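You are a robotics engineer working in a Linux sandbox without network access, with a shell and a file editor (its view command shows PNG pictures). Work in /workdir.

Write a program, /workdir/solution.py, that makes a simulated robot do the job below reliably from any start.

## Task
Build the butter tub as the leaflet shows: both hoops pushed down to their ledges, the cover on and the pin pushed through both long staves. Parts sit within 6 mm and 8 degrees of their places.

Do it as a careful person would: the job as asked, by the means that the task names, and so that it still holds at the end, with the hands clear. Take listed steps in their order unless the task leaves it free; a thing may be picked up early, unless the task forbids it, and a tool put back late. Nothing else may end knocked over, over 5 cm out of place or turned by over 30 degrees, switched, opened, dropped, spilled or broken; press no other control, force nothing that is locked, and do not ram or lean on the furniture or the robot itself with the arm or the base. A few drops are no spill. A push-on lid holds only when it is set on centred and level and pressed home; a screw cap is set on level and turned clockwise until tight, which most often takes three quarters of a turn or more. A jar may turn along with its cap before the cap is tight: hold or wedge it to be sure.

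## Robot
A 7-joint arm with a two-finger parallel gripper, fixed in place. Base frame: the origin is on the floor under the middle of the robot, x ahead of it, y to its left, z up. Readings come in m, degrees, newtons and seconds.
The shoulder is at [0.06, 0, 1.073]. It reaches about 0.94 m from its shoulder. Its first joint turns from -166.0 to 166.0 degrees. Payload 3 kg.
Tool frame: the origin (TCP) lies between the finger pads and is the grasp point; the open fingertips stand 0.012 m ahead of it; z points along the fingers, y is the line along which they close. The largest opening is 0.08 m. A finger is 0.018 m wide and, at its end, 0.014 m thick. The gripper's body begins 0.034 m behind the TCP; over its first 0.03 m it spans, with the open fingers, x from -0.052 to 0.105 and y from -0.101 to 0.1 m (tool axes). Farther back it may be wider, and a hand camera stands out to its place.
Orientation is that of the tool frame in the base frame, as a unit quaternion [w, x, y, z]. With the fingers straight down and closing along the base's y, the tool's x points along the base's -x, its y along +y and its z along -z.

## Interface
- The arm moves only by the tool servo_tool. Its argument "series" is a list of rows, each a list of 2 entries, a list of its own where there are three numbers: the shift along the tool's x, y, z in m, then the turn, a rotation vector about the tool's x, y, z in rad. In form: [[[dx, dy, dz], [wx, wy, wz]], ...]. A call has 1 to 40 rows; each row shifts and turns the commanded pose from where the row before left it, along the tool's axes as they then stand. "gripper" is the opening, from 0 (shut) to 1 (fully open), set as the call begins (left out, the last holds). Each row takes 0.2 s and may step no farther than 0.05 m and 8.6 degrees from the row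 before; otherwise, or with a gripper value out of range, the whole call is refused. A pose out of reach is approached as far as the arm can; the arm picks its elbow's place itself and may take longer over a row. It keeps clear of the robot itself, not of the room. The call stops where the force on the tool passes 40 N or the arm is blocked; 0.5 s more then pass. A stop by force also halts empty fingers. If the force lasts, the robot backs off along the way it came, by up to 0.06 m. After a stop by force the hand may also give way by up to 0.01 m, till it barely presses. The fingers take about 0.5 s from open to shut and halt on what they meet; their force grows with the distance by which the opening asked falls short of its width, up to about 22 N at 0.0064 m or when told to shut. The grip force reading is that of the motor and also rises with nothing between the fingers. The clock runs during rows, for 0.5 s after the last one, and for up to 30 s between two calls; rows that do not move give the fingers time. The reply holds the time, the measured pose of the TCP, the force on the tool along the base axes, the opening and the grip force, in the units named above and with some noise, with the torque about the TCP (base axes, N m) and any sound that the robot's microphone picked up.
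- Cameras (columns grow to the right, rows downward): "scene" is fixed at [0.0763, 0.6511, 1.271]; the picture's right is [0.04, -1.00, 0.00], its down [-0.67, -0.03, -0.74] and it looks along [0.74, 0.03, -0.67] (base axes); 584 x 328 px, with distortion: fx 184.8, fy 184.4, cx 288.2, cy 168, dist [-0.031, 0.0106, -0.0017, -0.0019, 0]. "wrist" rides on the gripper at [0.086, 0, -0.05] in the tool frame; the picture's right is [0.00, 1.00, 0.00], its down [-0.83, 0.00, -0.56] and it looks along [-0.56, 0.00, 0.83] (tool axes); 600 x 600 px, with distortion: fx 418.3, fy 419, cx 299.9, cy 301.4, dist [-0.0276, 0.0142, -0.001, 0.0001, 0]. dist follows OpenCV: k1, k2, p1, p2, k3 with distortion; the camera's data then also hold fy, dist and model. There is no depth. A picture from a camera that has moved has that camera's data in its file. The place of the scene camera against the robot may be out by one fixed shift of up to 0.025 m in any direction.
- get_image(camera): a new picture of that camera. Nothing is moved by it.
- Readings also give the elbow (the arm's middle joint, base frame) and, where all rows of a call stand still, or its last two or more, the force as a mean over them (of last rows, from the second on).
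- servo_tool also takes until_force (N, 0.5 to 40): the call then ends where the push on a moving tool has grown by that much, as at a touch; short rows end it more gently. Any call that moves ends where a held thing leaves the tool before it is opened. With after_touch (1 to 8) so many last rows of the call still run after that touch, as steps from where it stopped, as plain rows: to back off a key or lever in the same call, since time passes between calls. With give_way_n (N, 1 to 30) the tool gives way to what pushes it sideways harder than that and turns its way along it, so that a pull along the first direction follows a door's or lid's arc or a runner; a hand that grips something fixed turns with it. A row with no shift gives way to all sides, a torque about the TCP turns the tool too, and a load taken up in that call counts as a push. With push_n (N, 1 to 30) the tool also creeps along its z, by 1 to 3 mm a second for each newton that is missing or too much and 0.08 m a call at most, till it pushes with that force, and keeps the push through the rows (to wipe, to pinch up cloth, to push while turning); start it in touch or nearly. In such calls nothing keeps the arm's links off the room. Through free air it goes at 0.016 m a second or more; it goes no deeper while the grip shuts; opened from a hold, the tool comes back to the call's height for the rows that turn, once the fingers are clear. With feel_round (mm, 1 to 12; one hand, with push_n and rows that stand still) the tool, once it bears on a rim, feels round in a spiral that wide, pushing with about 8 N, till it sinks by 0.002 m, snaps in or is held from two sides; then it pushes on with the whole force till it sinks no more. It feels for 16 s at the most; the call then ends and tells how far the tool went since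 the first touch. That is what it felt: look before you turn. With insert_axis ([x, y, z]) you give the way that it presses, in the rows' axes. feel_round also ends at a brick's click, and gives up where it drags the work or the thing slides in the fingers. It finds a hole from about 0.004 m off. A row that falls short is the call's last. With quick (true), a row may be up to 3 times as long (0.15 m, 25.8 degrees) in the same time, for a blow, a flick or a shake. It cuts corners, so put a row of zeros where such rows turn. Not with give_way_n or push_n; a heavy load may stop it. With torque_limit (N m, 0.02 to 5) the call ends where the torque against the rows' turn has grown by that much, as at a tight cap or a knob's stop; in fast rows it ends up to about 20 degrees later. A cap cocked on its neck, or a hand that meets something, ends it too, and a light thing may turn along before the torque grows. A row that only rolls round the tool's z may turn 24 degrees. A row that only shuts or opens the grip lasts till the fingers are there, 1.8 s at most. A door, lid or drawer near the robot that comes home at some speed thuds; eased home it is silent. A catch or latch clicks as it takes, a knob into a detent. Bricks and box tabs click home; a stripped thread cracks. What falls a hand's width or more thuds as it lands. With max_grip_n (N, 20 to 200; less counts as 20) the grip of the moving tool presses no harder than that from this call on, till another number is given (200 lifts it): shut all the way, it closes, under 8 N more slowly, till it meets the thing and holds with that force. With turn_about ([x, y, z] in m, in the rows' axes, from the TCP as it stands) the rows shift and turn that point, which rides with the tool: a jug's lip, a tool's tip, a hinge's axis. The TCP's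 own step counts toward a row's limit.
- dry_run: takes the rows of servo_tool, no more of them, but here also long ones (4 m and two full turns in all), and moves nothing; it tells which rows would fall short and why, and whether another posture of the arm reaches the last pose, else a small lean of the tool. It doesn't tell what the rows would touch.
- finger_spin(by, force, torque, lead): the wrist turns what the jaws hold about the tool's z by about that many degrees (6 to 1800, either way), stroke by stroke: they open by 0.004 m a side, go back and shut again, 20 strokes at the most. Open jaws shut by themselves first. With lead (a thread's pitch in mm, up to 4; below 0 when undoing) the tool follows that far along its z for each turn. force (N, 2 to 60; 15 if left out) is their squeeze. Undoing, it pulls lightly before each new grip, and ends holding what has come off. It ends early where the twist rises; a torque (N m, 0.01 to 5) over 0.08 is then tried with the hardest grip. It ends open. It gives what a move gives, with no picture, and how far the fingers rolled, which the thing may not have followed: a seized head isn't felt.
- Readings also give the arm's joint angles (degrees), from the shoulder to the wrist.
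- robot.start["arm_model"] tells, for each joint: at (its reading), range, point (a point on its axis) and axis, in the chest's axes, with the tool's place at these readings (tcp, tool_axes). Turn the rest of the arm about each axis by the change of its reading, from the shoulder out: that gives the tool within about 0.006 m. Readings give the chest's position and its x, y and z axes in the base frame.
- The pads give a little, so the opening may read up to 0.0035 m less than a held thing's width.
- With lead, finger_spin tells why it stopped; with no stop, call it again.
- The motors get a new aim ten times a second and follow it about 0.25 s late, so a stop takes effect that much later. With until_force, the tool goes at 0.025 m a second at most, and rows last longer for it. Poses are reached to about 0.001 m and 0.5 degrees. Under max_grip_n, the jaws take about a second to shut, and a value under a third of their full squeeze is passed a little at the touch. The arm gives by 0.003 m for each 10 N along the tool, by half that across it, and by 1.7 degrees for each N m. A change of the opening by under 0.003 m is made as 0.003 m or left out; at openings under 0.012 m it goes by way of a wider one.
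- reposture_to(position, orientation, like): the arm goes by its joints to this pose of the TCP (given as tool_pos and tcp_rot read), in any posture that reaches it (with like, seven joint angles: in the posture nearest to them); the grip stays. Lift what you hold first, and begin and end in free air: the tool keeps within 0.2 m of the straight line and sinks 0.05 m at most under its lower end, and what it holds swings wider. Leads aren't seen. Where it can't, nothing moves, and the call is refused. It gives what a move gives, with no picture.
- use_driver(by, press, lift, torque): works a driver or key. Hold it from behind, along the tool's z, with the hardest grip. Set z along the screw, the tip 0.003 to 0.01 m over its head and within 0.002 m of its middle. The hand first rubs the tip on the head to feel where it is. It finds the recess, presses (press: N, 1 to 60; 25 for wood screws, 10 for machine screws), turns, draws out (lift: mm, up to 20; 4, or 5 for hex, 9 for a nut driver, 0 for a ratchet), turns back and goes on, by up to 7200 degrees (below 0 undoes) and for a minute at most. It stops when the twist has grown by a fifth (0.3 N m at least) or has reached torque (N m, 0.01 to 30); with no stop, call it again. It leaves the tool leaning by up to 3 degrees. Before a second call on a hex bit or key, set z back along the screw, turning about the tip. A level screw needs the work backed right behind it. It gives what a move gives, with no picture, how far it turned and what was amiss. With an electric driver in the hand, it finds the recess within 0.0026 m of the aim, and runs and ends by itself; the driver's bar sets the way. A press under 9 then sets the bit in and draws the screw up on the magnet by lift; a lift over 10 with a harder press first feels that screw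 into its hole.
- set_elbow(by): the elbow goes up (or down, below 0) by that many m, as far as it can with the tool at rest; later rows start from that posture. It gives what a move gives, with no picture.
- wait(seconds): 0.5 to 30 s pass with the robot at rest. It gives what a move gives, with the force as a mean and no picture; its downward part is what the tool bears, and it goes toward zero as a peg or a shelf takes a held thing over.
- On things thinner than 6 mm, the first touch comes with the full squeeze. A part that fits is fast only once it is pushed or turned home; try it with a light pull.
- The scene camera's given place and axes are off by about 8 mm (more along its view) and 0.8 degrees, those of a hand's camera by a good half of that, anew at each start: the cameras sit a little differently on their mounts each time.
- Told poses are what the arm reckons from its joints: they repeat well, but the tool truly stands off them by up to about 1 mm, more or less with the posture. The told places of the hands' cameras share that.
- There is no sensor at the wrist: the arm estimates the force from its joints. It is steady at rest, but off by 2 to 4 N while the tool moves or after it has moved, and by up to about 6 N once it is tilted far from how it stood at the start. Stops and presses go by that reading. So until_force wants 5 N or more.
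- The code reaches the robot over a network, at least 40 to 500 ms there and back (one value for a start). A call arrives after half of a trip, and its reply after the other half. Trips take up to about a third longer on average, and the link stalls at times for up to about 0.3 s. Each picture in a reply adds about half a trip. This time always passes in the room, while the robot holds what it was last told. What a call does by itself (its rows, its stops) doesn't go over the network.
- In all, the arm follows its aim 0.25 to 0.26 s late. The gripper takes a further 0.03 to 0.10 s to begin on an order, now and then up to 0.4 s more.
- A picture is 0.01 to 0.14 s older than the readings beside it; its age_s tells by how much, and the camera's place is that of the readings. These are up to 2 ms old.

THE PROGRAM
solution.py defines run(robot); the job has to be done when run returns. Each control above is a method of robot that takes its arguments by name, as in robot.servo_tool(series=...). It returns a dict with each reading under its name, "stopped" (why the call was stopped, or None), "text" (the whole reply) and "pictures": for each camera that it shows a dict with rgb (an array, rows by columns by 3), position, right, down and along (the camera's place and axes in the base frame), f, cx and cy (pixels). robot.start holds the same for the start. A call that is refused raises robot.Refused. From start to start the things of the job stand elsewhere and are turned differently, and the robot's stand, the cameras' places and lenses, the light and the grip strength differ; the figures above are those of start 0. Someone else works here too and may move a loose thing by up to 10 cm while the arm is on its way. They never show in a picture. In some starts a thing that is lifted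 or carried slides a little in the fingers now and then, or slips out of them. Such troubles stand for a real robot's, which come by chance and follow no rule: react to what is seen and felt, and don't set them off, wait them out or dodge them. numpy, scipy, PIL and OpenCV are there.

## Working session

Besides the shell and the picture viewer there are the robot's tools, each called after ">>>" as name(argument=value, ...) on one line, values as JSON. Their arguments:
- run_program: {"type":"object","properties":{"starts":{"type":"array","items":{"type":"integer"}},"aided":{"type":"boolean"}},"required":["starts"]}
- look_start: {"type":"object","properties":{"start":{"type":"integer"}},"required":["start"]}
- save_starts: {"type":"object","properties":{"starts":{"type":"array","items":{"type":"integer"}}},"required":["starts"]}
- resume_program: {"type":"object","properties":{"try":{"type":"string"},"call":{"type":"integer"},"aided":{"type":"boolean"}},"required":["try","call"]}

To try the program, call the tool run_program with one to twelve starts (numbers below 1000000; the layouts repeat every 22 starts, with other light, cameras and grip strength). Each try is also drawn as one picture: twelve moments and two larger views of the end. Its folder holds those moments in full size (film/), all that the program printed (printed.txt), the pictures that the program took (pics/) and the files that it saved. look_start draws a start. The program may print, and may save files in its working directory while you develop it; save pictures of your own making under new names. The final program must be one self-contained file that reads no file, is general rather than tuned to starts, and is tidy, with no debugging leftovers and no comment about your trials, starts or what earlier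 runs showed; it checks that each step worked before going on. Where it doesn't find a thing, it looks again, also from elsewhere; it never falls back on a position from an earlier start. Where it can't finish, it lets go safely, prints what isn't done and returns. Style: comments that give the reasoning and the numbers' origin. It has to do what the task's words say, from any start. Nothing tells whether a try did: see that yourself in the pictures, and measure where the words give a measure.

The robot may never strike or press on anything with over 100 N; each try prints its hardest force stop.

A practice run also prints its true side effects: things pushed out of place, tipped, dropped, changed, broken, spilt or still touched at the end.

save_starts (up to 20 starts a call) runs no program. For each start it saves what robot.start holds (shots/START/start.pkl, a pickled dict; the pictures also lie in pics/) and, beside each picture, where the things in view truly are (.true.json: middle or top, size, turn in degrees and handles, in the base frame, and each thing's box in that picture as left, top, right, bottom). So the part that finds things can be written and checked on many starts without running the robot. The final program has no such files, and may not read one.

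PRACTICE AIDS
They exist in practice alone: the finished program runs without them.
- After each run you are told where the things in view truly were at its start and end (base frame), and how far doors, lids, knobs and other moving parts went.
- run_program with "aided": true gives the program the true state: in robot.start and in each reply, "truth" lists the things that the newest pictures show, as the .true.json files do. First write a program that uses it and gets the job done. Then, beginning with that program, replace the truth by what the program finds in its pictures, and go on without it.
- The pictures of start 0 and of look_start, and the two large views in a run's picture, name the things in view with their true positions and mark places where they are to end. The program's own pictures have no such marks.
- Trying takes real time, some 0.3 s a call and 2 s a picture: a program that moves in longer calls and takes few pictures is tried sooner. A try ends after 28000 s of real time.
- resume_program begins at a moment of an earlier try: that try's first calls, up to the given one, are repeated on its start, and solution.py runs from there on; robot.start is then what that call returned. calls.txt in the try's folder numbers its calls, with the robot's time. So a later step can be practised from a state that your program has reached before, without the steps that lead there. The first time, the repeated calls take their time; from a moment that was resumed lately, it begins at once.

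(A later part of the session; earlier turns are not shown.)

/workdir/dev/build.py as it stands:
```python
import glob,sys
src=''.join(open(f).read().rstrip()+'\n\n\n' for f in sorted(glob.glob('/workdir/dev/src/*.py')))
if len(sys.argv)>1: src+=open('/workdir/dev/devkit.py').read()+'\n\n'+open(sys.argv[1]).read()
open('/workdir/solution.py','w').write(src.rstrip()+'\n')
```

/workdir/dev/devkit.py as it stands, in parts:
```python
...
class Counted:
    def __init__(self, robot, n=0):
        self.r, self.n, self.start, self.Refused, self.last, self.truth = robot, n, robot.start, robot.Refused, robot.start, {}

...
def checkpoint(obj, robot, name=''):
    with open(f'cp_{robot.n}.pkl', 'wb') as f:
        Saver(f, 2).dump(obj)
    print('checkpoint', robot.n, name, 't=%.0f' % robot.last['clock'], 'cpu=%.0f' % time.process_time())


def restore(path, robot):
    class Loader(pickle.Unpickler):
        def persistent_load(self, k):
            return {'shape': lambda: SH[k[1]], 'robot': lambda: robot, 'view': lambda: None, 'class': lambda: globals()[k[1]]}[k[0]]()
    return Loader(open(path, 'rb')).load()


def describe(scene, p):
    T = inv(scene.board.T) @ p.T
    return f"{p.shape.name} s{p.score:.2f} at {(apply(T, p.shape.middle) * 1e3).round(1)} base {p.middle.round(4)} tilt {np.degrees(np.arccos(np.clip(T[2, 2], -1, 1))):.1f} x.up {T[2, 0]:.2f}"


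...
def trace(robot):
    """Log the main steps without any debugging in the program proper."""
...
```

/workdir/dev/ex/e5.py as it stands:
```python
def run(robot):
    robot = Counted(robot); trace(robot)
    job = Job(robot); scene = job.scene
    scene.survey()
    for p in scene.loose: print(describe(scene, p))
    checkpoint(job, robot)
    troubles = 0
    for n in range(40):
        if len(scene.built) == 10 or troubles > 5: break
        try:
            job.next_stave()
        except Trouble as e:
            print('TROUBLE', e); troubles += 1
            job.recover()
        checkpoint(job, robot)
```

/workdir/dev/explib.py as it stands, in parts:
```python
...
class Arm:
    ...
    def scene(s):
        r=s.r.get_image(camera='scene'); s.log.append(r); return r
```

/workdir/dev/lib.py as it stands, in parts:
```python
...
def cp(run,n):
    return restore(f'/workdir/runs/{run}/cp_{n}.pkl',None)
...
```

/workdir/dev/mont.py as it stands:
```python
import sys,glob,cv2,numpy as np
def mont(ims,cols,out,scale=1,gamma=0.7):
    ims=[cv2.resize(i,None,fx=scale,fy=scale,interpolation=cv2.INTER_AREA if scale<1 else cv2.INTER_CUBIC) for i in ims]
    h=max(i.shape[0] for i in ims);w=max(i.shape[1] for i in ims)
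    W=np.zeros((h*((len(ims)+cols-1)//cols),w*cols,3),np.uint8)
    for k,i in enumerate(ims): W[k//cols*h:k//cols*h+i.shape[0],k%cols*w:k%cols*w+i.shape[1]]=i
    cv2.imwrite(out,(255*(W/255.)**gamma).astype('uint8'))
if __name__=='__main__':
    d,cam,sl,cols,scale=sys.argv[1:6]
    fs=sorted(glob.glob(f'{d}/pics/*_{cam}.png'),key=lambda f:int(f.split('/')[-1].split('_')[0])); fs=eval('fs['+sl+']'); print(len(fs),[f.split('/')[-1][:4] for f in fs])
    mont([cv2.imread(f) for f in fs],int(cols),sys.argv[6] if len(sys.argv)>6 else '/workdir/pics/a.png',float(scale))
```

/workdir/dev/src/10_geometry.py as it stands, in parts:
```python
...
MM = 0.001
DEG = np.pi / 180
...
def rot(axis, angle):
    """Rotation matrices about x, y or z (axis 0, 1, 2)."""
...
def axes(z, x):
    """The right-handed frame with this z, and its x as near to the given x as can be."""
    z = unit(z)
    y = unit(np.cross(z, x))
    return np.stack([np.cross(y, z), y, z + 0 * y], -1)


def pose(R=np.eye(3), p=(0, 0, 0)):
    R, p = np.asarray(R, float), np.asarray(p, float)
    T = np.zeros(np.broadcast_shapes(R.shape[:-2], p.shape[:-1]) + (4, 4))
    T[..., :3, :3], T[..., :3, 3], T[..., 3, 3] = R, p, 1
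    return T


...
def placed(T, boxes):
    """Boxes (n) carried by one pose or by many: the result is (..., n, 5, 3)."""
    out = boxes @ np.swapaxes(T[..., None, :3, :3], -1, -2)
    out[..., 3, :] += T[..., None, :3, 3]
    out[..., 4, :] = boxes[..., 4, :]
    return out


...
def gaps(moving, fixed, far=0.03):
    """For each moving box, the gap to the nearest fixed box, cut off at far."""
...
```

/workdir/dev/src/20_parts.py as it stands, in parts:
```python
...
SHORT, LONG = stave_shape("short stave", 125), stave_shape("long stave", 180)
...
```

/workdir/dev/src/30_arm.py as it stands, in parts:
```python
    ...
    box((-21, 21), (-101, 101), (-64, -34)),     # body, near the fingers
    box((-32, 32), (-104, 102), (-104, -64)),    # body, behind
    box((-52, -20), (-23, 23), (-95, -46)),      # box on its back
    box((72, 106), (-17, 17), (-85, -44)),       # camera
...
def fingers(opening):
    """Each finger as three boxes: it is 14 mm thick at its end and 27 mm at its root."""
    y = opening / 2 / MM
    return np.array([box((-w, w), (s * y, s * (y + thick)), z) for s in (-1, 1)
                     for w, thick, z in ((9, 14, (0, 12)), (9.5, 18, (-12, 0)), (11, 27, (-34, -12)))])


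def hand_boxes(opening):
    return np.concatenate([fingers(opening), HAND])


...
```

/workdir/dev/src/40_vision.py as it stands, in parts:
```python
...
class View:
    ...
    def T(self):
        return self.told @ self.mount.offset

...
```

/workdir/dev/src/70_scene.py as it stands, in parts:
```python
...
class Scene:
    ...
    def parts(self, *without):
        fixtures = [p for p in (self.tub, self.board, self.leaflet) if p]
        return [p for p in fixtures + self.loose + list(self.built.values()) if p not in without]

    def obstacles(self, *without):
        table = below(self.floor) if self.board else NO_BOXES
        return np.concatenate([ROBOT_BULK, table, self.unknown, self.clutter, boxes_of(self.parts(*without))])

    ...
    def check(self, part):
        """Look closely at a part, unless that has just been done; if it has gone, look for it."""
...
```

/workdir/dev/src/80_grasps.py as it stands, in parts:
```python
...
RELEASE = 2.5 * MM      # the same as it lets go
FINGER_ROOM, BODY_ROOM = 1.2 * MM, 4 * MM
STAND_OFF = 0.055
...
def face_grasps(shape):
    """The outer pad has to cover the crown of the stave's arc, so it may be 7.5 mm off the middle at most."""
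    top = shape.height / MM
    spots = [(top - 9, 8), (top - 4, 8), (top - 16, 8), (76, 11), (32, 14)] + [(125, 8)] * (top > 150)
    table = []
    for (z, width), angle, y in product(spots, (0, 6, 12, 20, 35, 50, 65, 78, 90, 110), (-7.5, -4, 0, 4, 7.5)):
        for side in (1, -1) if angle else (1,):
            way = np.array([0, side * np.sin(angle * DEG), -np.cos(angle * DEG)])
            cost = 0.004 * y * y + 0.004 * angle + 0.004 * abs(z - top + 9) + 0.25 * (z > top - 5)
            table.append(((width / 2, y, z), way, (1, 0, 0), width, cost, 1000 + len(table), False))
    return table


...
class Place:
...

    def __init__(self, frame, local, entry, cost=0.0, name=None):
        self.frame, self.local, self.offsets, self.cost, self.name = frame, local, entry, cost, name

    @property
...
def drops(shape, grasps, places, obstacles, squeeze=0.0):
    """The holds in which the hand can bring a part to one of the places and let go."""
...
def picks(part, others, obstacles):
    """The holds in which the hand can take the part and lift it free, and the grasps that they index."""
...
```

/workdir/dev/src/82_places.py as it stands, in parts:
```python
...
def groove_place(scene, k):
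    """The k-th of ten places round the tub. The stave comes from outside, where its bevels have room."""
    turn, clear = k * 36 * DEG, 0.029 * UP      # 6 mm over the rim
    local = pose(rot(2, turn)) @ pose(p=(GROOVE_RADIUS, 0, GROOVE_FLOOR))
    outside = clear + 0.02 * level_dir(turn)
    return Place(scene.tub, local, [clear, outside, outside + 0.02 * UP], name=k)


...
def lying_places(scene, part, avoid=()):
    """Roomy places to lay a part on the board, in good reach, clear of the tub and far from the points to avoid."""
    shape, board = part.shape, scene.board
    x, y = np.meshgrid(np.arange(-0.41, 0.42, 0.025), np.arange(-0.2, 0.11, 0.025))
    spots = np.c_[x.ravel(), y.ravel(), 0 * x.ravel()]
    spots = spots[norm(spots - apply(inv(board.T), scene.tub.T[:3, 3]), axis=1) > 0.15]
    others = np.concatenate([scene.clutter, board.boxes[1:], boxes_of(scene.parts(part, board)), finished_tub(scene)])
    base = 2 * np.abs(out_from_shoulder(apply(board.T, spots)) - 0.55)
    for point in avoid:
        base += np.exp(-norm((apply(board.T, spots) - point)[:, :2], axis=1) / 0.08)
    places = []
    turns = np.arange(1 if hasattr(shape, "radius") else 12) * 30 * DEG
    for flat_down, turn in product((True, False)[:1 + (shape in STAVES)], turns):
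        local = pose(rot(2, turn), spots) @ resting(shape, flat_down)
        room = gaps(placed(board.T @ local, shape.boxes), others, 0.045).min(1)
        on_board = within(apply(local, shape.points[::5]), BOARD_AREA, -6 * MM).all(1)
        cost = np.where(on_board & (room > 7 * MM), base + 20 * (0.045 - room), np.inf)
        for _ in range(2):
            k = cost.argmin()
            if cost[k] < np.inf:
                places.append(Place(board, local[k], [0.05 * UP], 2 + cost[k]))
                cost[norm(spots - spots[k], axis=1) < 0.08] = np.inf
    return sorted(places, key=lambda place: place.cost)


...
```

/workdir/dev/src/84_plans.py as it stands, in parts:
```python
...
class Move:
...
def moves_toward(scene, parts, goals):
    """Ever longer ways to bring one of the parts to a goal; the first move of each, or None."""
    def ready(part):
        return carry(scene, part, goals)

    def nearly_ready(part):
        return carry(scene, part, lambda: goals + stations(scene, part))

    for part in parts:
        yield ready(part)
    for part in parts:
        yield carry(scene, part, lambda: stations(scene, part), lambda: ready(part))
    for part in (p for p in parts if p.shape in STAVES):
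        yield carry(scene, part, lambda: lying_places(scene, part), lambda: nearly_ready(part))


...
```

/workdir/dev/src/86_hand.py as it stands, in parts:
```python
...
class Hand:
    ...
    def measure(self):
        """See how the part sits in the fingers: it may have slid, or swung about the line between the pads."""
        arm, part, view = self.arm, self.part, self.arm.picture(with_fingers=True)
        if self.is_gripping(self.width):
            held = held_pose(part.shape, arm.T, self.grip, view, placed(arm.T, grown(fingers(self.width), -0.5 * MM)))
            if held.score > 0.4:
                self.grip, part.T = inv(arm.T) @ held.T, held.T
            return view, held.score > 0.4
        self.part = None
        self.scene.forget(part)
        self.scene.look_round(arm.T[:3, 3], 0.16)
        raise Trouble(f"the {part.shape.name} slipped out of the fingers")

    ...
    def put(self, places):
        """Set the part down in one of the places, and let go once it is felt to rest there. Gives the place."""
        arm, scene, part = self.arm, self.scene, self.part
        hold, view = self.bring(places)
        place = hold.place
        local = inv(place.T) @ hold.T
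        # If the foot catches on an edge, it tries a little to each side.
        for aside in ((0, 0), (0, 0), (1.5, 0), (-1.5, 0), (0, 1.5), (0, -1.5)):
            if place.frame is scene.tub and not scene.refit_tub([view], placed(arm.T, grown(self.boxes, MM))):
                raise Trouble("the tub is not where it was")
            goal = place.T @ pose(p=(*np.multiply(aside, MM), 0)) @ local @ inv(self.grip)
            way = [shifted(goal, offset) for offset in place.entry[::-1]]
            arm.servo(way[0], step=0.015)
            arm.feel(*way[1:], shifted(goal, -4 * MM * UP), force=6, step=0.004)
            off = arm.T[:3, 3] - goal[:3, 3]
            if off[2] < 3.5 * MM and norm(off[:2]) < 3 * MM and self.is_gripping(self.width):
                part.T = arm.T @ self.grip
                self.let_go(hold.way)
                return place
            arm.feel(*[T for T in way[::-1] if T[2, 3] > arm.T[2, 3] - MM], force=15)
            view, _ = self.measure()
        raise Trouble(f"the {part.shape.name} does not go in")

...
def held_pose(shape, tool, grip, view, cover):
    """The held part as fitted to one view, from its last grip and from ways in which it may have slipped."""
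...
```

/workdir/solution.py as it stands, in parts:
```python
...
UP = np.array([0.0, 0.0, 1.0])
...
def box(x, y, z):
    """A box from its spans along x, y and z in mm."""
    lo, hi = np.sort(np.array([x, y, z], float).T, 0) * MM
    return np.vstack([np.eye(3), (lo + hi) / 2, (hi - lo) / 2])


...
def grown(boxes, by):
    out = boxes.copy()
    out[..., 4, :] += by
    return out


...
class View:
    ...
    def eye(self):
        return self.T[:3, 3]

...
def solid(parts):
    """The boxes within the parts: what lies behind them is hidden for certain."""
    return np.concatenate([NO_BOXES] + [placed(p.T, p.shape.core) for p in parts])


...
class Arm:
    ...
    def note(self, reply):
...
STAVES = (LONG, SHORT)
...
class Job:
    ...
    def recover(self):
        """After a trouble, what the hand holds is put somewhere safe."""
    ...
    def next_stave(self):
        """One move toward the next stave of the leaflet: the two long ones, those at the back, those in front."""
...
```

```bash
cd /workdir; grep -E 'MOVE|TROUBLE|SEAT|SEARCH' runs/016_start113/printed.txt | head -40 | cut -c1-150; cd dev; cat > t3.py <<'EOF'
from lib import *
import re
r='016_start113'
ns=sorted(int(re.findall(r'cp_(\d+)',f)[0]) for f in glob.glob(f'/workdir/runs/{r}/cp_*'))
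print(ns[:12])
job=cp(r,ns[6]); scene=job.scene; print(scene.built.keys(),len(scene.strays))
part=[p for p in scene.loose if p.shape is SHORT and p.T[2,2]>.9][0]; print(describe(scene,part))
obs=scene.obstacles(part); P,G=picks(part,scene.parts(part),obs); print(len(P))
for k in (1,4,6,9):
  D=drops(SHORT,G,[groove_place(scene,k)],obs); print(k,len(D))
  for h in D: h.check(obs); print('  ',(h.grasp[:3,3]*1e3).round(),h.grasp[:3,2].round(2),h.grasp[:3,0].round(2),'%.2f'%h.cost, '%.2f'%G.cost[h.index])
EOF
python3 t3.py
```

```text
[91 t91 c25] SEARCH 27 missing {} strays 1
[91 t91 c26] MOVE short stave (-112,-10,62) up [-0. -0.  1.] -> None (-375,5,63) c1.4
[115 t143 c27] MOVE short stave (-144,89,6) up [-0.99 -0.09 -0.07] -> slide (-113,163,-4) cinf
[132 t170 c28] MOVE long stave (-377,-131,26) up [-1.   -0.04 -0.02] -> 5 (-63,0,95) c0.8
  SEATED 5 [-0.9  0.3  0.1] [-0.1 -3.   0.8]
[170 t221 c30] MOVE long stave (-497,-174,-2) up [-0.97  0.23 -0.07] -> None (-155,-135,90) c2.2
[199 t257 c30] MOVE long stave (-155,-135,90) up [-0. -0.  1.] -> 0 (63,0,95) c0.1
  SEATED 0 [-0.3  0.6  0.9] [ 0.2  0.3 -0.1]
[237 t311 c40] MOVE short stave (-375,4,63) up [-0.  0.  1.] -> None (215,-150,7) c4.3
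[269 t367 c47] MOVE short stave (-208,93,63) up [-0. -0.  1.] -> None (290,25,7) c5.6
TROUBLE the short stave does not go in
[352 t481 c51] SEARCH 7 missing {} strays 1
[352 t481 c56] MOVE short stave (-300,-90,25) up [ 0.95 -0.14  0.28] -> None (290,-0,7) c4.1
[381 t533 c62] MOVE short stave (290,0,7) up [ 1. -0.  0.] -> None (-135,-75,7) c4.4
[411 t578 c68] MOVE short stave (-240,-96,24) up [-0.95  0.02  0.3 ] -> None (290,-0,6) c4.2
[441 t626 c74] MOVE short stave (-134,-75,8) up [ 1. -0.  0.] -> None (-135,75,7) c4.7
[469 t670 c80] MOVE short stave (-134,75,8) up [1. 0. 0.] -> None (-135,75,7) c4.5
[497 t710 c86] MOVE short stave (-135,76,8) up [ 1.  0. -0.] -> None (-135,75,7) c4.5
[521 t744 c92] MOVE short stave (-136,75,7) up [ 1. -0.  0.] -> None (-135,75,7) c4.5
[545 t777 c98] MOVE short stave (-135,74,7) up [1. 0. 0.] -> None (-135,75,7) c4.3
[569 t809 c105] MOVE short stave (-135,76,7) up [ 1.  0. -0.] -> None (-135,75,7) c3.8
[593 t842 c111] MOVE short stave (-135,75,8) up [ 1. -0. -0.] -> None (-135,75,7) c4.5
[617 t875 c117] MOVE short stave (-135,75,7) up [1.   0.01 0.  ] -> None (-135,75,7) c3.8
[641 t909 c123] MOVE short stave (-135,76,8) up [ 1.   -0.01  0.  ] -> None (-135,75,7) c4.6
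[665 t942 c129] MOVE short stave (-135,75,7) up [1. 0. 0.] -> None (-135,75,7) c4.3
[689 t975 c135] MOVE short stave (-135,74,8) up [ 1.  0. -0.] -> None (-135,75,7) c4.2
[713 t1008 c142] MOVE short stave (-136,75,7) up [ 1.   -0.    0.01] -> None (-135,75,7) c4.6
[737 t1040 c148] MOVE short stave (-135,75,7) up [ 1. -0. -0.] -> None (-135,75,7) c4.6
[762 t1074 c154] MOVE short stave (-135,76,8) up [ 1. -0.  0.] -> None (-135,75,7) c4.6
[786 t1107 c160] MOVE short stave (-135,75,7) up [ 1. -0.  0.] -> None (-135,75,7) c4.5
[810 t1141 c166] MOVE short stave (-134,74,8) up [ 1.    0.01 -0.  ] -> None (-135,75,7) c4.2
[834 t1173 c172] MOVE short stave (-136,75,7) up [ 1. -0.  0.] -> None (-135,75,7) c4.4
[858 t1205 c178] MOVE short stave (-134,76,7) up [1. 0. 0.] -> None (-135,75,7) c4.5
[882 t1238 c184] MOVE short stave (-135,76,7) up [1.   0.   0.01] -> None (-135,75,7) c4.5
[906 t1271 c190] MOVE short stave (-136,75,7) up [ 1. -0. -0.] -> None (-135,75,7) c4.3
[930 t1303 c196] MOVE short stave (-136,75,7) up [ 1. -0.  0.] -> None (-135,75,7) c4.4
[954 t1336 c201] MOVE short stave (-135,76,8) up [ 1.  0. -0.] -> None (-135,75,7) c4.5
[978 t1368 c207] MOVE short stave (-135,74,7) up [ 1. -0.  0.] -> None (-135,75,7) c4.4
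[1002 t1400 c213] MOVE short stave (-135,75,8) up [1.   0.   0.01] -> None (-135,75,7) c4.5
[1026 t1432 c218] MOVE short stave (-135,75,7) up [ 1.   -0.01 -0.01] -> None (-135,75,7) c3.8
[91, 115, 132, 170, 199, 237, 269, 352, 381, 411, 441, 469]
dict_keys([5, 0]) 1
short stave s0.54 at [-208.1   93.2   62.7] base [0.5125 0.5394 0.7921] tilt 0.1 x.up -0.00
527
1 0
4 0
6 0
9 0
```

```bash
cd /workdir/dev; cat > t3.py <<'EOF'
from lib import *
obs=np.concatenate([placed(pose(rot(2,k*36*DEG))@pose(p=(0.056,0,0.005)),LONG.boxes) for k in (0,5)])
T=pose(rot(2,36*DEG))@pose(p=(0.056,0,0.005))
for z,y in ((116,0),(116,5),(121,0),(121,7),(109,7)):
  for cam in (1,-1):
    out=[]
    for lean in (0,12,20,28,35,42,50,65,80):
        way=np.array([0,-np.sin(lean*DEG),-np.cos(lean*DEG)])
        G=pose(axes(way,cam*np.cross((1,0,0),way)),np.array([4,y,z])*MM)
        g=gaps(placed(T@G,hand_boxes(0.013)),obs,0.05)*1e3
        k=g[6:].argmin()
        out.append(f"{lean}:f{g[:6].min():.0f},b{g[6:].min():.0f}#{k}")
    print(z,y,'cam toward long' if G[1,0]<0 else 'cam away      ',' '.join(out))
EOF
python3 t3.py
```

```text
116 0 cam away       0:f6,b-18#2 12:f6,b-13#2 20:f5,b-10#1 28:f5,b-10#1 35:f4,b-10#1 42:f4,b-10#1 50:f4,b-10#1 65:f4,b-9#1 80:f5,b-7#0
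116 0 cam toward long 0:f6,b-4#0 12:f6,b-5#1 20:f5,b-8#1 28:f5,b-8#1 35:f4,b-8#1 42:f4,b-8#1 50:f4,b-8#1 65:f4,b-8#1 80:f5,b-7#0
116 5 cam away       0:f11,b-18#2 12:f11,b-12#2 20:f10,b-10#1 28:f9,b-10#1 35:f8,b-10#1 42:f8,b-10#1 50:f7,b-10#1 65:f8,b-7#0 80:f9,b-7#0
116 5 cam toward long 0:f11,b-0#1 12:f11,b-8#1 20:f10,b-8#1 28:f9,b-8#1 35:f8,b-8#1 42:f8,b-8#1 50:f7,b-8#1 65:f8,b-7#0 80:f9,b-7#0
121 0 cam away       0:f6,b-13#2 12:f6,b-8#2 20:f5,b-10#1 28:f5,b-10#1 35:f4,b-10#1 42:f4,b-10#1 50:f4,b-10#1 65:f4,b-9#1 80:f5,b-7#0
121 0 cam toward long 0:f6,b-4#0 12:f6,b-3#1 20:f5,b-8#1 28:f5,b-8#1 35:f4,b-8#1 42:f4,b-8#1 50:f4,b-8#1 65:f4,b-8#1 80:f5,b-7#0
121 7 cam away       0:f13,b-13#2 12:f13,b-7#2 20:f12,b-7#1 28:f11,b-10#1 35:f10,b-10#1 42:f10,b-10#1 50:f9,b-9#1 65:f10,b-7#0 80:f11,b-7#0
121 7 cam toward long 0:f13,b3#0 12:f13,b-3#1 20:f12,b-7#1 28:f11,b-8#1 35:f10,b-8#1 42:f10,b-8#1 50:f9,b-8#1 65:f10,b-7#0 80:f11,b-7#0
109 7 cam away       0:f13,b-25#2 12:f12,b-17#2 20:f11,b-10#1 28:f10,b-10#1 35:f10,b-10#1 42:f10,b-10#1 50:f9,b-10#1 65:f10,b-7#0 80:f11,b-7#0
109 7 cam toward long 0:f13,b-7#1 12:f12,b-8#1 20:f11,b-8#1 28:f10,b-8#1 35:f10,b-8#1 42:f10,b-8#1 50:f9,b-8#1 65:f10,b-7#0 80:f11,b-7#0
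```

```bash
cd /workdir; sed -n '/^\[237/,/^\[352 t481 c56/p' runs/016_start113/printed.txt | cut -c1-150; sed -n '/^\[132/,/SEATED/p' runs/016_start113/printed.txt | cut -c1-150
```

```text
[237 t311 c40] MOVE short stave (-375,4,63) up [-0.  0.  1.] -> None (215,-150,7) c4.3
   update short stave True s0.72 2 [ 0.4  0.1 -0.7] [-0.  -0.3  0.2]
  take w40 at [16.  0. 81.] way [-0.87  0.   -0.5 ] down -0.50 
   glance [ 0.1 -0.1 -0.2]
   held s0.84   [259 t348 c40] in hand gap 38.9 True [ 4.7 -0.8 -5.9] [-0.9 -3.7 -1.6]
   held s0.86   [265 t359 c40] in hand gap 38.5 True [ 0.3  0.7 -1. ] [ 0.4 -0.4 -2.7]
   feel short 4.8 F [ 0.9 -0.4  0.1] stopped in row 14: the force on the tool changed b
checkpoint 269  t=367 cpu=40
[269 t367 c47] MOVE short stave (-208,93,63) up [-0. -0.  1.] -> None (290,25,7) c5.6
   update short stave True s0.51 2 [ 0.1  0.7 -0.3] [ 0.1  0.1 -0.3]
  take w40 at [16.  0. 83.] way [-0.79  0.   -0.62] down -0.61 
   glance [ 0.  -0.1  0.3]
   held s0.78   [291 t402 c48] in hand gap 38.9 True [0.6 0.4 0.1] [-0.  -0.1 -0. ]
   held s0.81   [297 t413 c48] in hand gap 38.2 True [-0.  -0.7 -0.7] [ 0.1  0.1 10. ]
   feel short 9.7 F [-0.5 -0.1  1.1] stopped in row 14: the force on the tool changed b
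   held s0.84   [302 t421 c48] in hand gap 38.2 True [ 0.3 -0.3 -0.2] [-0.1  0.1  0.3]
   feel short 10.2 F [ 0.1 -0.6  2. ] stopped in row 13: the force on the tool changed b
   held s0.85   [307 t428 c48] in hand gap 38.2 True [ 0.1  0.2 -0.1] [ 0.1 -0.1 -0. ]
   feel short 8.8 F [ 0.6 -0.6  0.8] stopped in row 14: the force on the tool changed b
   held s0.84   [312 t436 c48] in hand gap 38.2 True [-0.2 -0.2  0.3] [-0.1  0.   0.1]
   feel short 12.1 F [1.  0.  0.9] stopped in row 14: the force on the tool changed b
   held s0.86   [317 t443 c48] in hand gap 38.2 True [-0.5  0.1 -0.1] [0.2 0.1 0. ]
   feel short 10.1 F [-0.1 -0.1  1.3] stopped in row 13: the force on the tool changed b
   held s0.86   [322 t450 c48] in hand gap 38.2 True [0.5 0.  0. ] [-0.  -0.   0.1]
   feel short 10.6 F [-0.7  0.2  0.7] stopped in row 13: the force on the tool changed b
   held s0.86   [327 t457 c48] in hand gap 38.2 True [-0.2 -0.1  0. ] [-0.   0.   0.1]
TROUBLE the short stave does not go in
   tub True s0.67 [-0.3  0.5  0. ] [ 0.  -0.   0.3]
   update light hoop True s0.72 5 [-0.6 -1.   0.4] [-0.1  0.3  0. ]
   update dark hoop True s0.69 4 [-0.   0.2  0.4] [ 0.3 -0.2  0. ]
   update cover True s0.67 5 [0.3 0.1 0.5] [ 0.2 -0.1 -0.3]
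   update short stave True s0.84 6 [  0.  -13.5   7.1] [-3.8 -0.3 -0.6]
   update short stave True s0.85 6 [-1.   0.9 -0.2] [ 0.1  0.1 -0.2]
   update pin True s0.68 3 [ 1.5  3.5 -0.4] [ 1.1 -0.6 -0.3]
   update long stave True s0.72 6 [ 0.1 -0.6 -0.9] [-0.  -0.2 -0.1]
[352 t481 c51] SEARCH 7 missing {} strays 1
the short stave slipped out of the fingers
checkpoint 352  t=481 cpu=51
[352 t481 c56] MOVE short stave (-300,-90,25) up [ 0.95 -0.14  0.28] -> None (290,-0,7) c4.1
[132 t170 c28] MOVE long stave (-377,-131,26) up [-1.   -0.04 -0.02] -> 5 (-63,0,95) c0.8
   update long stave True s0.85 2 [-0.7  0.2 -0.1] [ 0.  -0.2  0. ]
  take w38 at [  5.   0. 136.] way [ 0.98  0.   -0.17] down -0.98 
   glance [-0.   0.1 -0.2]
   held s0.80   [152 t195 c29] in hand gap 36.7 True [ 7.  -1.1 -2.2] [ 0.  -1.3  5.1]
   held s0.79   [158 t202 c29] in hand gap 36.7 True [-6.4  0.7  2.6] [0.3 2.8 0.4]
   tub True s0.00 [0. 0. 0.] [0. 0. 0.]
   feel short 4.6 F [ 0.  -0.1  2.3] stopped in row 20: the force on the tool changed b
   tub True s0.66 [-0.1  0.1  0. ] [-0.   0.  -0.2]
   update long stave True s0.58 2 [-0.8  0.1 -0.5] [-0.1 -3.   0.6]
  SEATED 5 [-0.9  0.3  0.1] [-0.1 -3.   0.8]
```

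```bash
cd /workdir/dev; python3 - <<'EOF'
p='src/30_arm.py'; s=open(p).read()
s=s.replace("""    box((-32, 32), (-104, 102), (-104, -64)),    # body, behind
""","""    box((-26, 26), (-104, 102), (-104, -64)),    # body, behind
    box((-32, 32), (-70, 70), (-104, -76)),      # body, round the flange
""")
open(p,'w').write(s)
p='src/80_grasps.py'; s=open(p).read()
s=s.replace("FINGER_ROOM, BODY_ROOM = 1.2 * MM, 4 * MM","FINGER_ROOM, BODY_ROOM = 1.2 * MM, 2.5 * MM")
s=s.replace("""    def __init__(self, frame, local, entry, cost=0.0, name=None):
        self.frame, self.local, self.offsets, self.cost, self.name = frame, local, entry, cost, name
""","""    def __init__(self, frame, local, entry, cost=0.0, name=None, slack=4 * MM):
        self.frame, self.local, self.offsets, self.cost, self.name = frame, local, entry, cost, name
        self.slack = slack      # how far above its place the part may be let go
""")
s=s.replace("spots = [(top - 9, 8), (top - 4, 8)","spots = [(top - 8, 8), (top - 4, 8)")
open(p,'w').write(s)
p='src/82_places.py'; s=open(p).read()
s=s.replace("[0.05 * UP], 2 + cost[k]))","[0.05 * UP], 2 + cost[k], slack=0.015))")
open(p,'w').write(s)
p='src/86_hand.py'; s=open(p).read()
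s=s.replace("if off[2] < 3.5 * MM and","if off[2] < place.slack and")
s=s.replace("""            held = held_pose(part.shape, arm.T, self.grip, view, placed(arm.T, grown(fingers(self.width), -0.5 * MM)))
""","""            cover = np.concatenate([placed(arm.T, grown(fingers(self.width), -0.5 * MM)), solid(self.scene.built.values())])
            held = held_pose(part.shape, arm.T, self.grip, view, cover)
""")
open(p,'w').write(s)
p='src/84_plans.py'; s=open(p).read()
s=s.replace("""    for part in (p for p in parts if p.shape in STAVES):
""","""    for part in (p for p in parts if p.shape in STAVES and not nearly_ready(p)):
""")
open(p,'w').write(s)
s=open('ex/e5.py').read()
s=s.replace("range(40)","range(28)").replace("troubles > 5","troubles > 3")
open('ex/e5.py','w').write(s)
open('ex/e6.py','w').write('''def run(robot):
    robot = Counted(robot, CALL); trace(robot)
    job = restore('/workdir/runs/RUN/cp_CALL.pkl', robot); scene = job.scene
    scene.views = []; job.arm.aim = np.eye(4); job.arm.note(robot.start)
    troubles = 0
    for n in range(22):
        if len(scene.built) == 10 or troubles > 1: break
        try:
            job.next_stave()
        except Trouble as e:
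            print('TROUBLE', e); troubles += 1
            job.recover()
        checkpoint(job, robot)
''')
open('build.py','w').write('''import glob,sys
src=''.join(open(f).read().rstrip()+'\\n\\n\\n' for f in sorted(glob.glob('/workdir/dev/src/*.py')))
if len(sys.argv)>1:
    ex=open(sys.argv[1]).read()
    if len(sys.argv)>2: ex=ex.replace('RUN',sys.argv[2]).replace('CALL',sys.argv[3])
    src+=open('/workdir/dev/devkit.py').read()+'\\n\\n'+ex
compile(src,'solution','exec')
open('/workdir/solution.py','w').write(src.rstrip()+'\\n')
''')
EOF
python3 t.py 008_start113 008_start112; python3 build.py ex/e6.py 016_start113 237
```

```text
008_start113 19 moves 7s *s(-112,-10,63)>slot c1.4 | l(-377,-131,26)>G5 c0.8 | l(-497,-174,-2)>slot c2.3 | l(-155,-135,90)>G0 c0.1 | s(-375,5,62)>G1 c1.2 | s(-208,93,62)>G2 c0.1 | s(-300,-90,25)>slot c1.8 | s(-375,-135,62)>G3 c0.1 | s(-240,-95,24)>slot c1.7 | s(-375,-135,62)>G4 c1.2 | s(128,-126,6)>slot c2.7 | s(-375,-135,62)>G6 c1.8 | s(-144,89,6)>slot c3.5 | s(-375,-135,62)>G7 c0.1 | s(-346,102,6)>slot c2.9 | s(-375,-135,62)>G8 c0.1 | s(-446,2,-1)>slide(-481,-12,-4) | s(-481,-12,-4)>slot c2.4 | s(-375,-135,62)>G9 c1.2
008_start112 18 moves 7s l(-375,5,90)>G0 c0.1 | l(-402,-55,5)>slot c2.4 | l(-265,5,90)>G5 c0.1 | s(-281,-57,63)>G1 c1.2 | s(-404,59,63)>G2 c0.1 | s(-408,2,63)>G3 c0.1 | s(-170,-95,26)>slot c1.9 | s(-155,-135,63)>G4 c1.2 | s(-163,-47,24)>slot c2.5 | s(-265,-135,63)>G6 c1.5 | s(-440,-136,2)>slot c3.1 | s(-320,-135,63)>G7 c0.2 | s(-362,102,6)>lay(215,-50,6) c3.3 | s(215,-50,6)>slot c2.6 | s(-320,-135,63)>G8 c0.1 | s(-202,75,6)>slide(-197,86,6) | s(-197,86,6)>slot c2.6 | s(-320,-135,63)>G9 c1.2
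```

>>> resume_program(try="016_start113", call=237, aided=true)

```text
start 113: the program ran to its end; ended at 411 s after 69 calls; force stops 1, the hardest at 40 N; side effects: none; picture: runs/017_start113/film.png
truly, at the start (base frame, m): long stave middle [0.12, 0.554, 0.728], turned -74.0 degrees; short stave middle [0.595, 0.145, 0.736], turned 82.0 degrees; short stave middle [0.556, 0.49, 0.736], turned -47.0 degrees; short stave middle [0.513, 0.538, 0.792], turned -118.0 degrees; short stave middle [0.318, 0.474, 0.755], turned 45.0 degrees; long stave middle [0.235, 0.499, 0.756], turned 88.0 degrees; short stave middle [0.357, 0.427, 0.754], turned -139.0 degrees; short stave middle [0.508, 0.397, 0.792], turned -92.0 degrees; short stave middle [0.421, 0.641, 0.736], turned -131.0 degrees; short stave middle [0.28, 0.642, 0.73], turned -35.0 degrees; light hoop middle [0.735, 0.219, 0.738], turned -45.0 degrees; dark hoop middle [0.736, -0.011, 0.738], turned 34.0 degrees; tub cover middle [0.931, 0.09, 0.746], turned 139.0 degrees; locking pin middle [0.471, 0.222, 0.747], turned -45.0 degrees; stave board middle [0.559, 0.29, 0.736], turned -45.0 degrees; tub bottom middle [0.594, 0.325, 0.744], turned -45.0 degrees
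truly, at the end (base frame, m): short stave middle [0.609, 0.51, 0.729], turned -129.0 degrees; short stave middle [0.513, 0.538, 0.792], turned -118.0 degrees; short stave middle [0.318, 0.474, 0.755], turned 45.0 degrees; short stave middle [0.357, 0.428, 0.753], turned -127.0 degrees; short stave middle [0.366, 0.546, 0.758], turned 78.0 degrees; short stave middle [0.421, 0.641, 0.736], turned -131.0 degrees; short stave middle [0.28, 0.642, 0.729], turned -35.0 degrees; dark hoop middle [0.736, -0.011, 0.738], turned 34.0 degrees; tub cover middle [0.931, 0.09, 0.746], turned 139.0 degrees; stave board middle [0.559, 0.29, 0.736], turned -45.0 degrees
[237 t311 c11] MOVE short stave (-119,147,7) up [-1.   -0.07 -0.07] -> None (215,-150,6) c3.9
   update short stave False s0.88 2 [0. 0. 0.] [-0.  0.  0.]
   tub True s0.73 [0.2 0.4 0. ] [-0.  -0.   0.2]
   update short stave True s0.88 5 [-0.1 -0.3  0. ] [ 0.1 -0.1  1.2]
   update short stave False s0.88 6 [0. 0. 0.] [-0.  0.  0.]
   update short stave True s0.62 3 [-0.1  0.1  0.1] [ 0.   0.1 -0. ]
   update long stave True s0.65 5 [ 0.5  0.  -0.2] [-0.  -0.2 -0.8]
[266 t349 c13] SEARCH 7 missing {} strays 1
TROUBLE the short stave was not where it had been seen
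checkpoint 266  t=349 cpu=13
[266 t349 c25] MOVE short stave (-375,4,63) up [-0.  0.  1.] -> None (-155,-135,63) c1.3
   update short stave True s0.74 2 [ 0.4  0.2 -0.6] [-0.  -0.4  0.1]
  take w8 at [  4.   0. 117.] way [ 0.  0. -1.] down -1.00 
   glance [ 0.3 -0.2  0.2]
   tub True s0.70 [0. 0. 0.] [0. 0. 0.]
   update short stave True s0.77 4 [ 0.7 -0.5 -0. ] [-0.1  0.2 -0.6]
   update short stave True s0.82 6 [-0.1 -0.  -0.5] [-0.  -0.1  0.3]
   update short stave True s0.83 6 [0.5 0.1 0. ] [-0.1 -0.  -0.9]
   update short stave True s0.78 6 [ 0.1 -0.7 -0.5] [-0.1 -0.   3.6]
   update short stave True s0.62 6 [ 0.   0.1 -0.5] [ 0.1 -0.1 -0. ]
   update short stave True s0.79 3 [ 0.9 -0.9 -0.5] [0.  0.2 0.1]
[306 t411 c28] SEARCH 7 missing {} strays 1
TROUBLE the short stave slipped out of the fingers
checkpoint 306  t=411 cpu=28
```

```bash
cd /workdir/dev; ls -la . src ex; wc -l src/*.py; cat build.py
```

```text
.:
total 128
drwxr-xr-x 4 agent agent 4096 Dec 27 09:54 .
drwxr-xr-x 7 agent agent 4096 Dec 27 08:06 ..
-rw-r--r-- 1 agent agent  176 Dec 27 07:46 D1.npy
-rw-r--r-- 1 agent agent 1150 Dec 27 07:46 ba.py
-rw-r--r-- 1 agent agent  397 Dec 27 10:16 build.py
-rw-r--r-- 1 agent agent 1395 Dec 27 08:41 cal.py
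-rw-r--r-- 1 agent agent 4525 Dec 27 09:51 devkit.py
drwxr-xr-x 2 agent agent 4096 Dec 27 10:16 ex
-rw-r--r-- 1 agent agent 2811 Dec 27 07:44 explib.py
-rw-r--r-- 1 agent agent 4026 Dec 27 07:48 gfit.py
-rw-r--r-- 1 agent agent 2111 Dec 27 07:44 kin.py
-rw-r--r-- 1 agent agent 5683 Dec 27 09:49 lib.py
-rw-r--r-- 1 agent agent  761 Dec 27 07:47 m1.py
-rw-r--r-- 1 agent agent 1590 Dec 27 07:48 m2.py
-rw-r--r-- 1 agent agent 1716 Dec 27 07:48 m3.py
-rw-r--r-- 1 agent agent 1673 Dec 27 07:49 m4.py
-rw-r--r-- 1 agent agent  821 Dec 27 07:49 m5.py
-rw-r--r-- 1 agent agent 2642 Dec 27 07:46 meas.py
-rw-r--r-- 1 agent agent  835 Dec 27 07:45 mont.py
-rw-r--r-- 1 agent agent 3247 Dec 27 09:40 o1.txt
-rw-r--r-- 1 agent agent 3447 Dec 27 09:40 o2.txt
-rw-r--r-- 1 agent agent 1382 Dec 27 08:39 ref.py
drwxr-xr-x 2 agent agent 4096 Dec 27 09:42 src
-rw-r--r-- 1 agent agent  900 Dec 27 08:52 st.py
-rw-r--r-- 1 agent agent  772 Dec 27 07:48 stave.pkl
-rw-r--r-- 1 agent agent 1330 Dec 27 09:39 t.py
-rw-r--r-- 1 agent agent 1086 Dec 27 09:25 t2.py
-rw-r--r-- 1 agent agent  669 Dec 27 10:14 t3.py
-rw-r--r-- 1 agent agent  770 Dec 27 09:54 t4.py
-rw-r--r-- 1 agent agent  443 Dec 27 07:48 tub.pkl

ex:
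total 32
drwxr-xr-x 2 agent agent 4096 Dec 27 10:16 .
drwxr-xr-x 4 agent agent 4096 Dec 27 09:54 ..
-rw-r--r-- 1 agent agent  466 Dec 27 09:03 e1.py
-rw-r--r-- 1 agent agent 3314 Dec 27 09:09 e2.py
-rw-r--r-- 1 agent agent 3297 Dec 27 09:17 e3.py
-rw-r--r-- 1 agent agent 2777 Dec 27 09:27 e4.py
-rw-r--r-- 1 agent agent  468 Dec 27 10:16 e5.py
-rw-r--r-- 1 agent agent  486 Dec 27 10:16 e6.py

src:
total 152
drwxr-xr-x 2 agent agent  4096 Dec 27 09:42 .
drwxr-xr-x 4 agent agent  4096 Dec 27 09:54 ..
-rw-r--r-- 1 agent agent  5953 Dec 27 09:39 10_geometry.py
-rw-r--r-- 1 agent agent 10224 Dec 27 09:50 20_parts.py
-rw-r--r-- 1 agent agent  5379 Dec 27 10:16 30_arm.py
-rw-r--r-- 1 agent agent 13717 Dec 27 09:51 40_vision.py
-rw-r--r-- 1 agent agent 23473 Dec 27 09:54 50_finding.py
-rw-r--r-- 1 agent agent  7827 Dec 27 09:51 60_motion.py
-rw-r--r-- 1 agent agent 14491 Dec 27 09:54 70_scene.py
-rw-r--r-- 1 agent agent 14246 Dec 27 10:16 80_grasps.py
-rw-r--r-- 1 agent agent  9282 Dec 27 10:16 82_places.py
-rw-r--r-- 1 agent agent  6086 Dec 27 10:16 84_plans.py
-rw-r--r-- 1 agent agent  8679 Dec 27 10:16 86_hand.py
-rw-r--r-- 1 agent agent  2493 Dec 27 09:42 90_job.py
   181 src/10_geometry.py
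   204 src/20_parts.py
   121 src/30_arm.py
   278 src/40_vision.py
   450 src/50_finding.py
   175 src/60_motion.py
   275 src/70_scene.py
   298 src/80_grasps.py
   156 src/82_places.py
   146 src/84_plans.py
   168 src/86_hand.py
    58 src/90_job.py
  2510 total
import glob,sys
src=''.join(open(f).read().rstrip()+'\n\n\n' for f in sorted(glob.glob('/workdir/dev/src/*.py')))
if len(sys.argv)>1:
    ex=open(sys.argv[1]).read()
    if len(sys.argv)>2: ex=ex.replace('RUN',sys.argv[2]).replace('CALL',sys.argv[3])
    src+=open('/workdir/dev/devkit.py').read()+'\n\n'+ex
compile(src,'solution','exec')
open('/workdir/solution.py','w').write(src.rstrip()+'\n')
```

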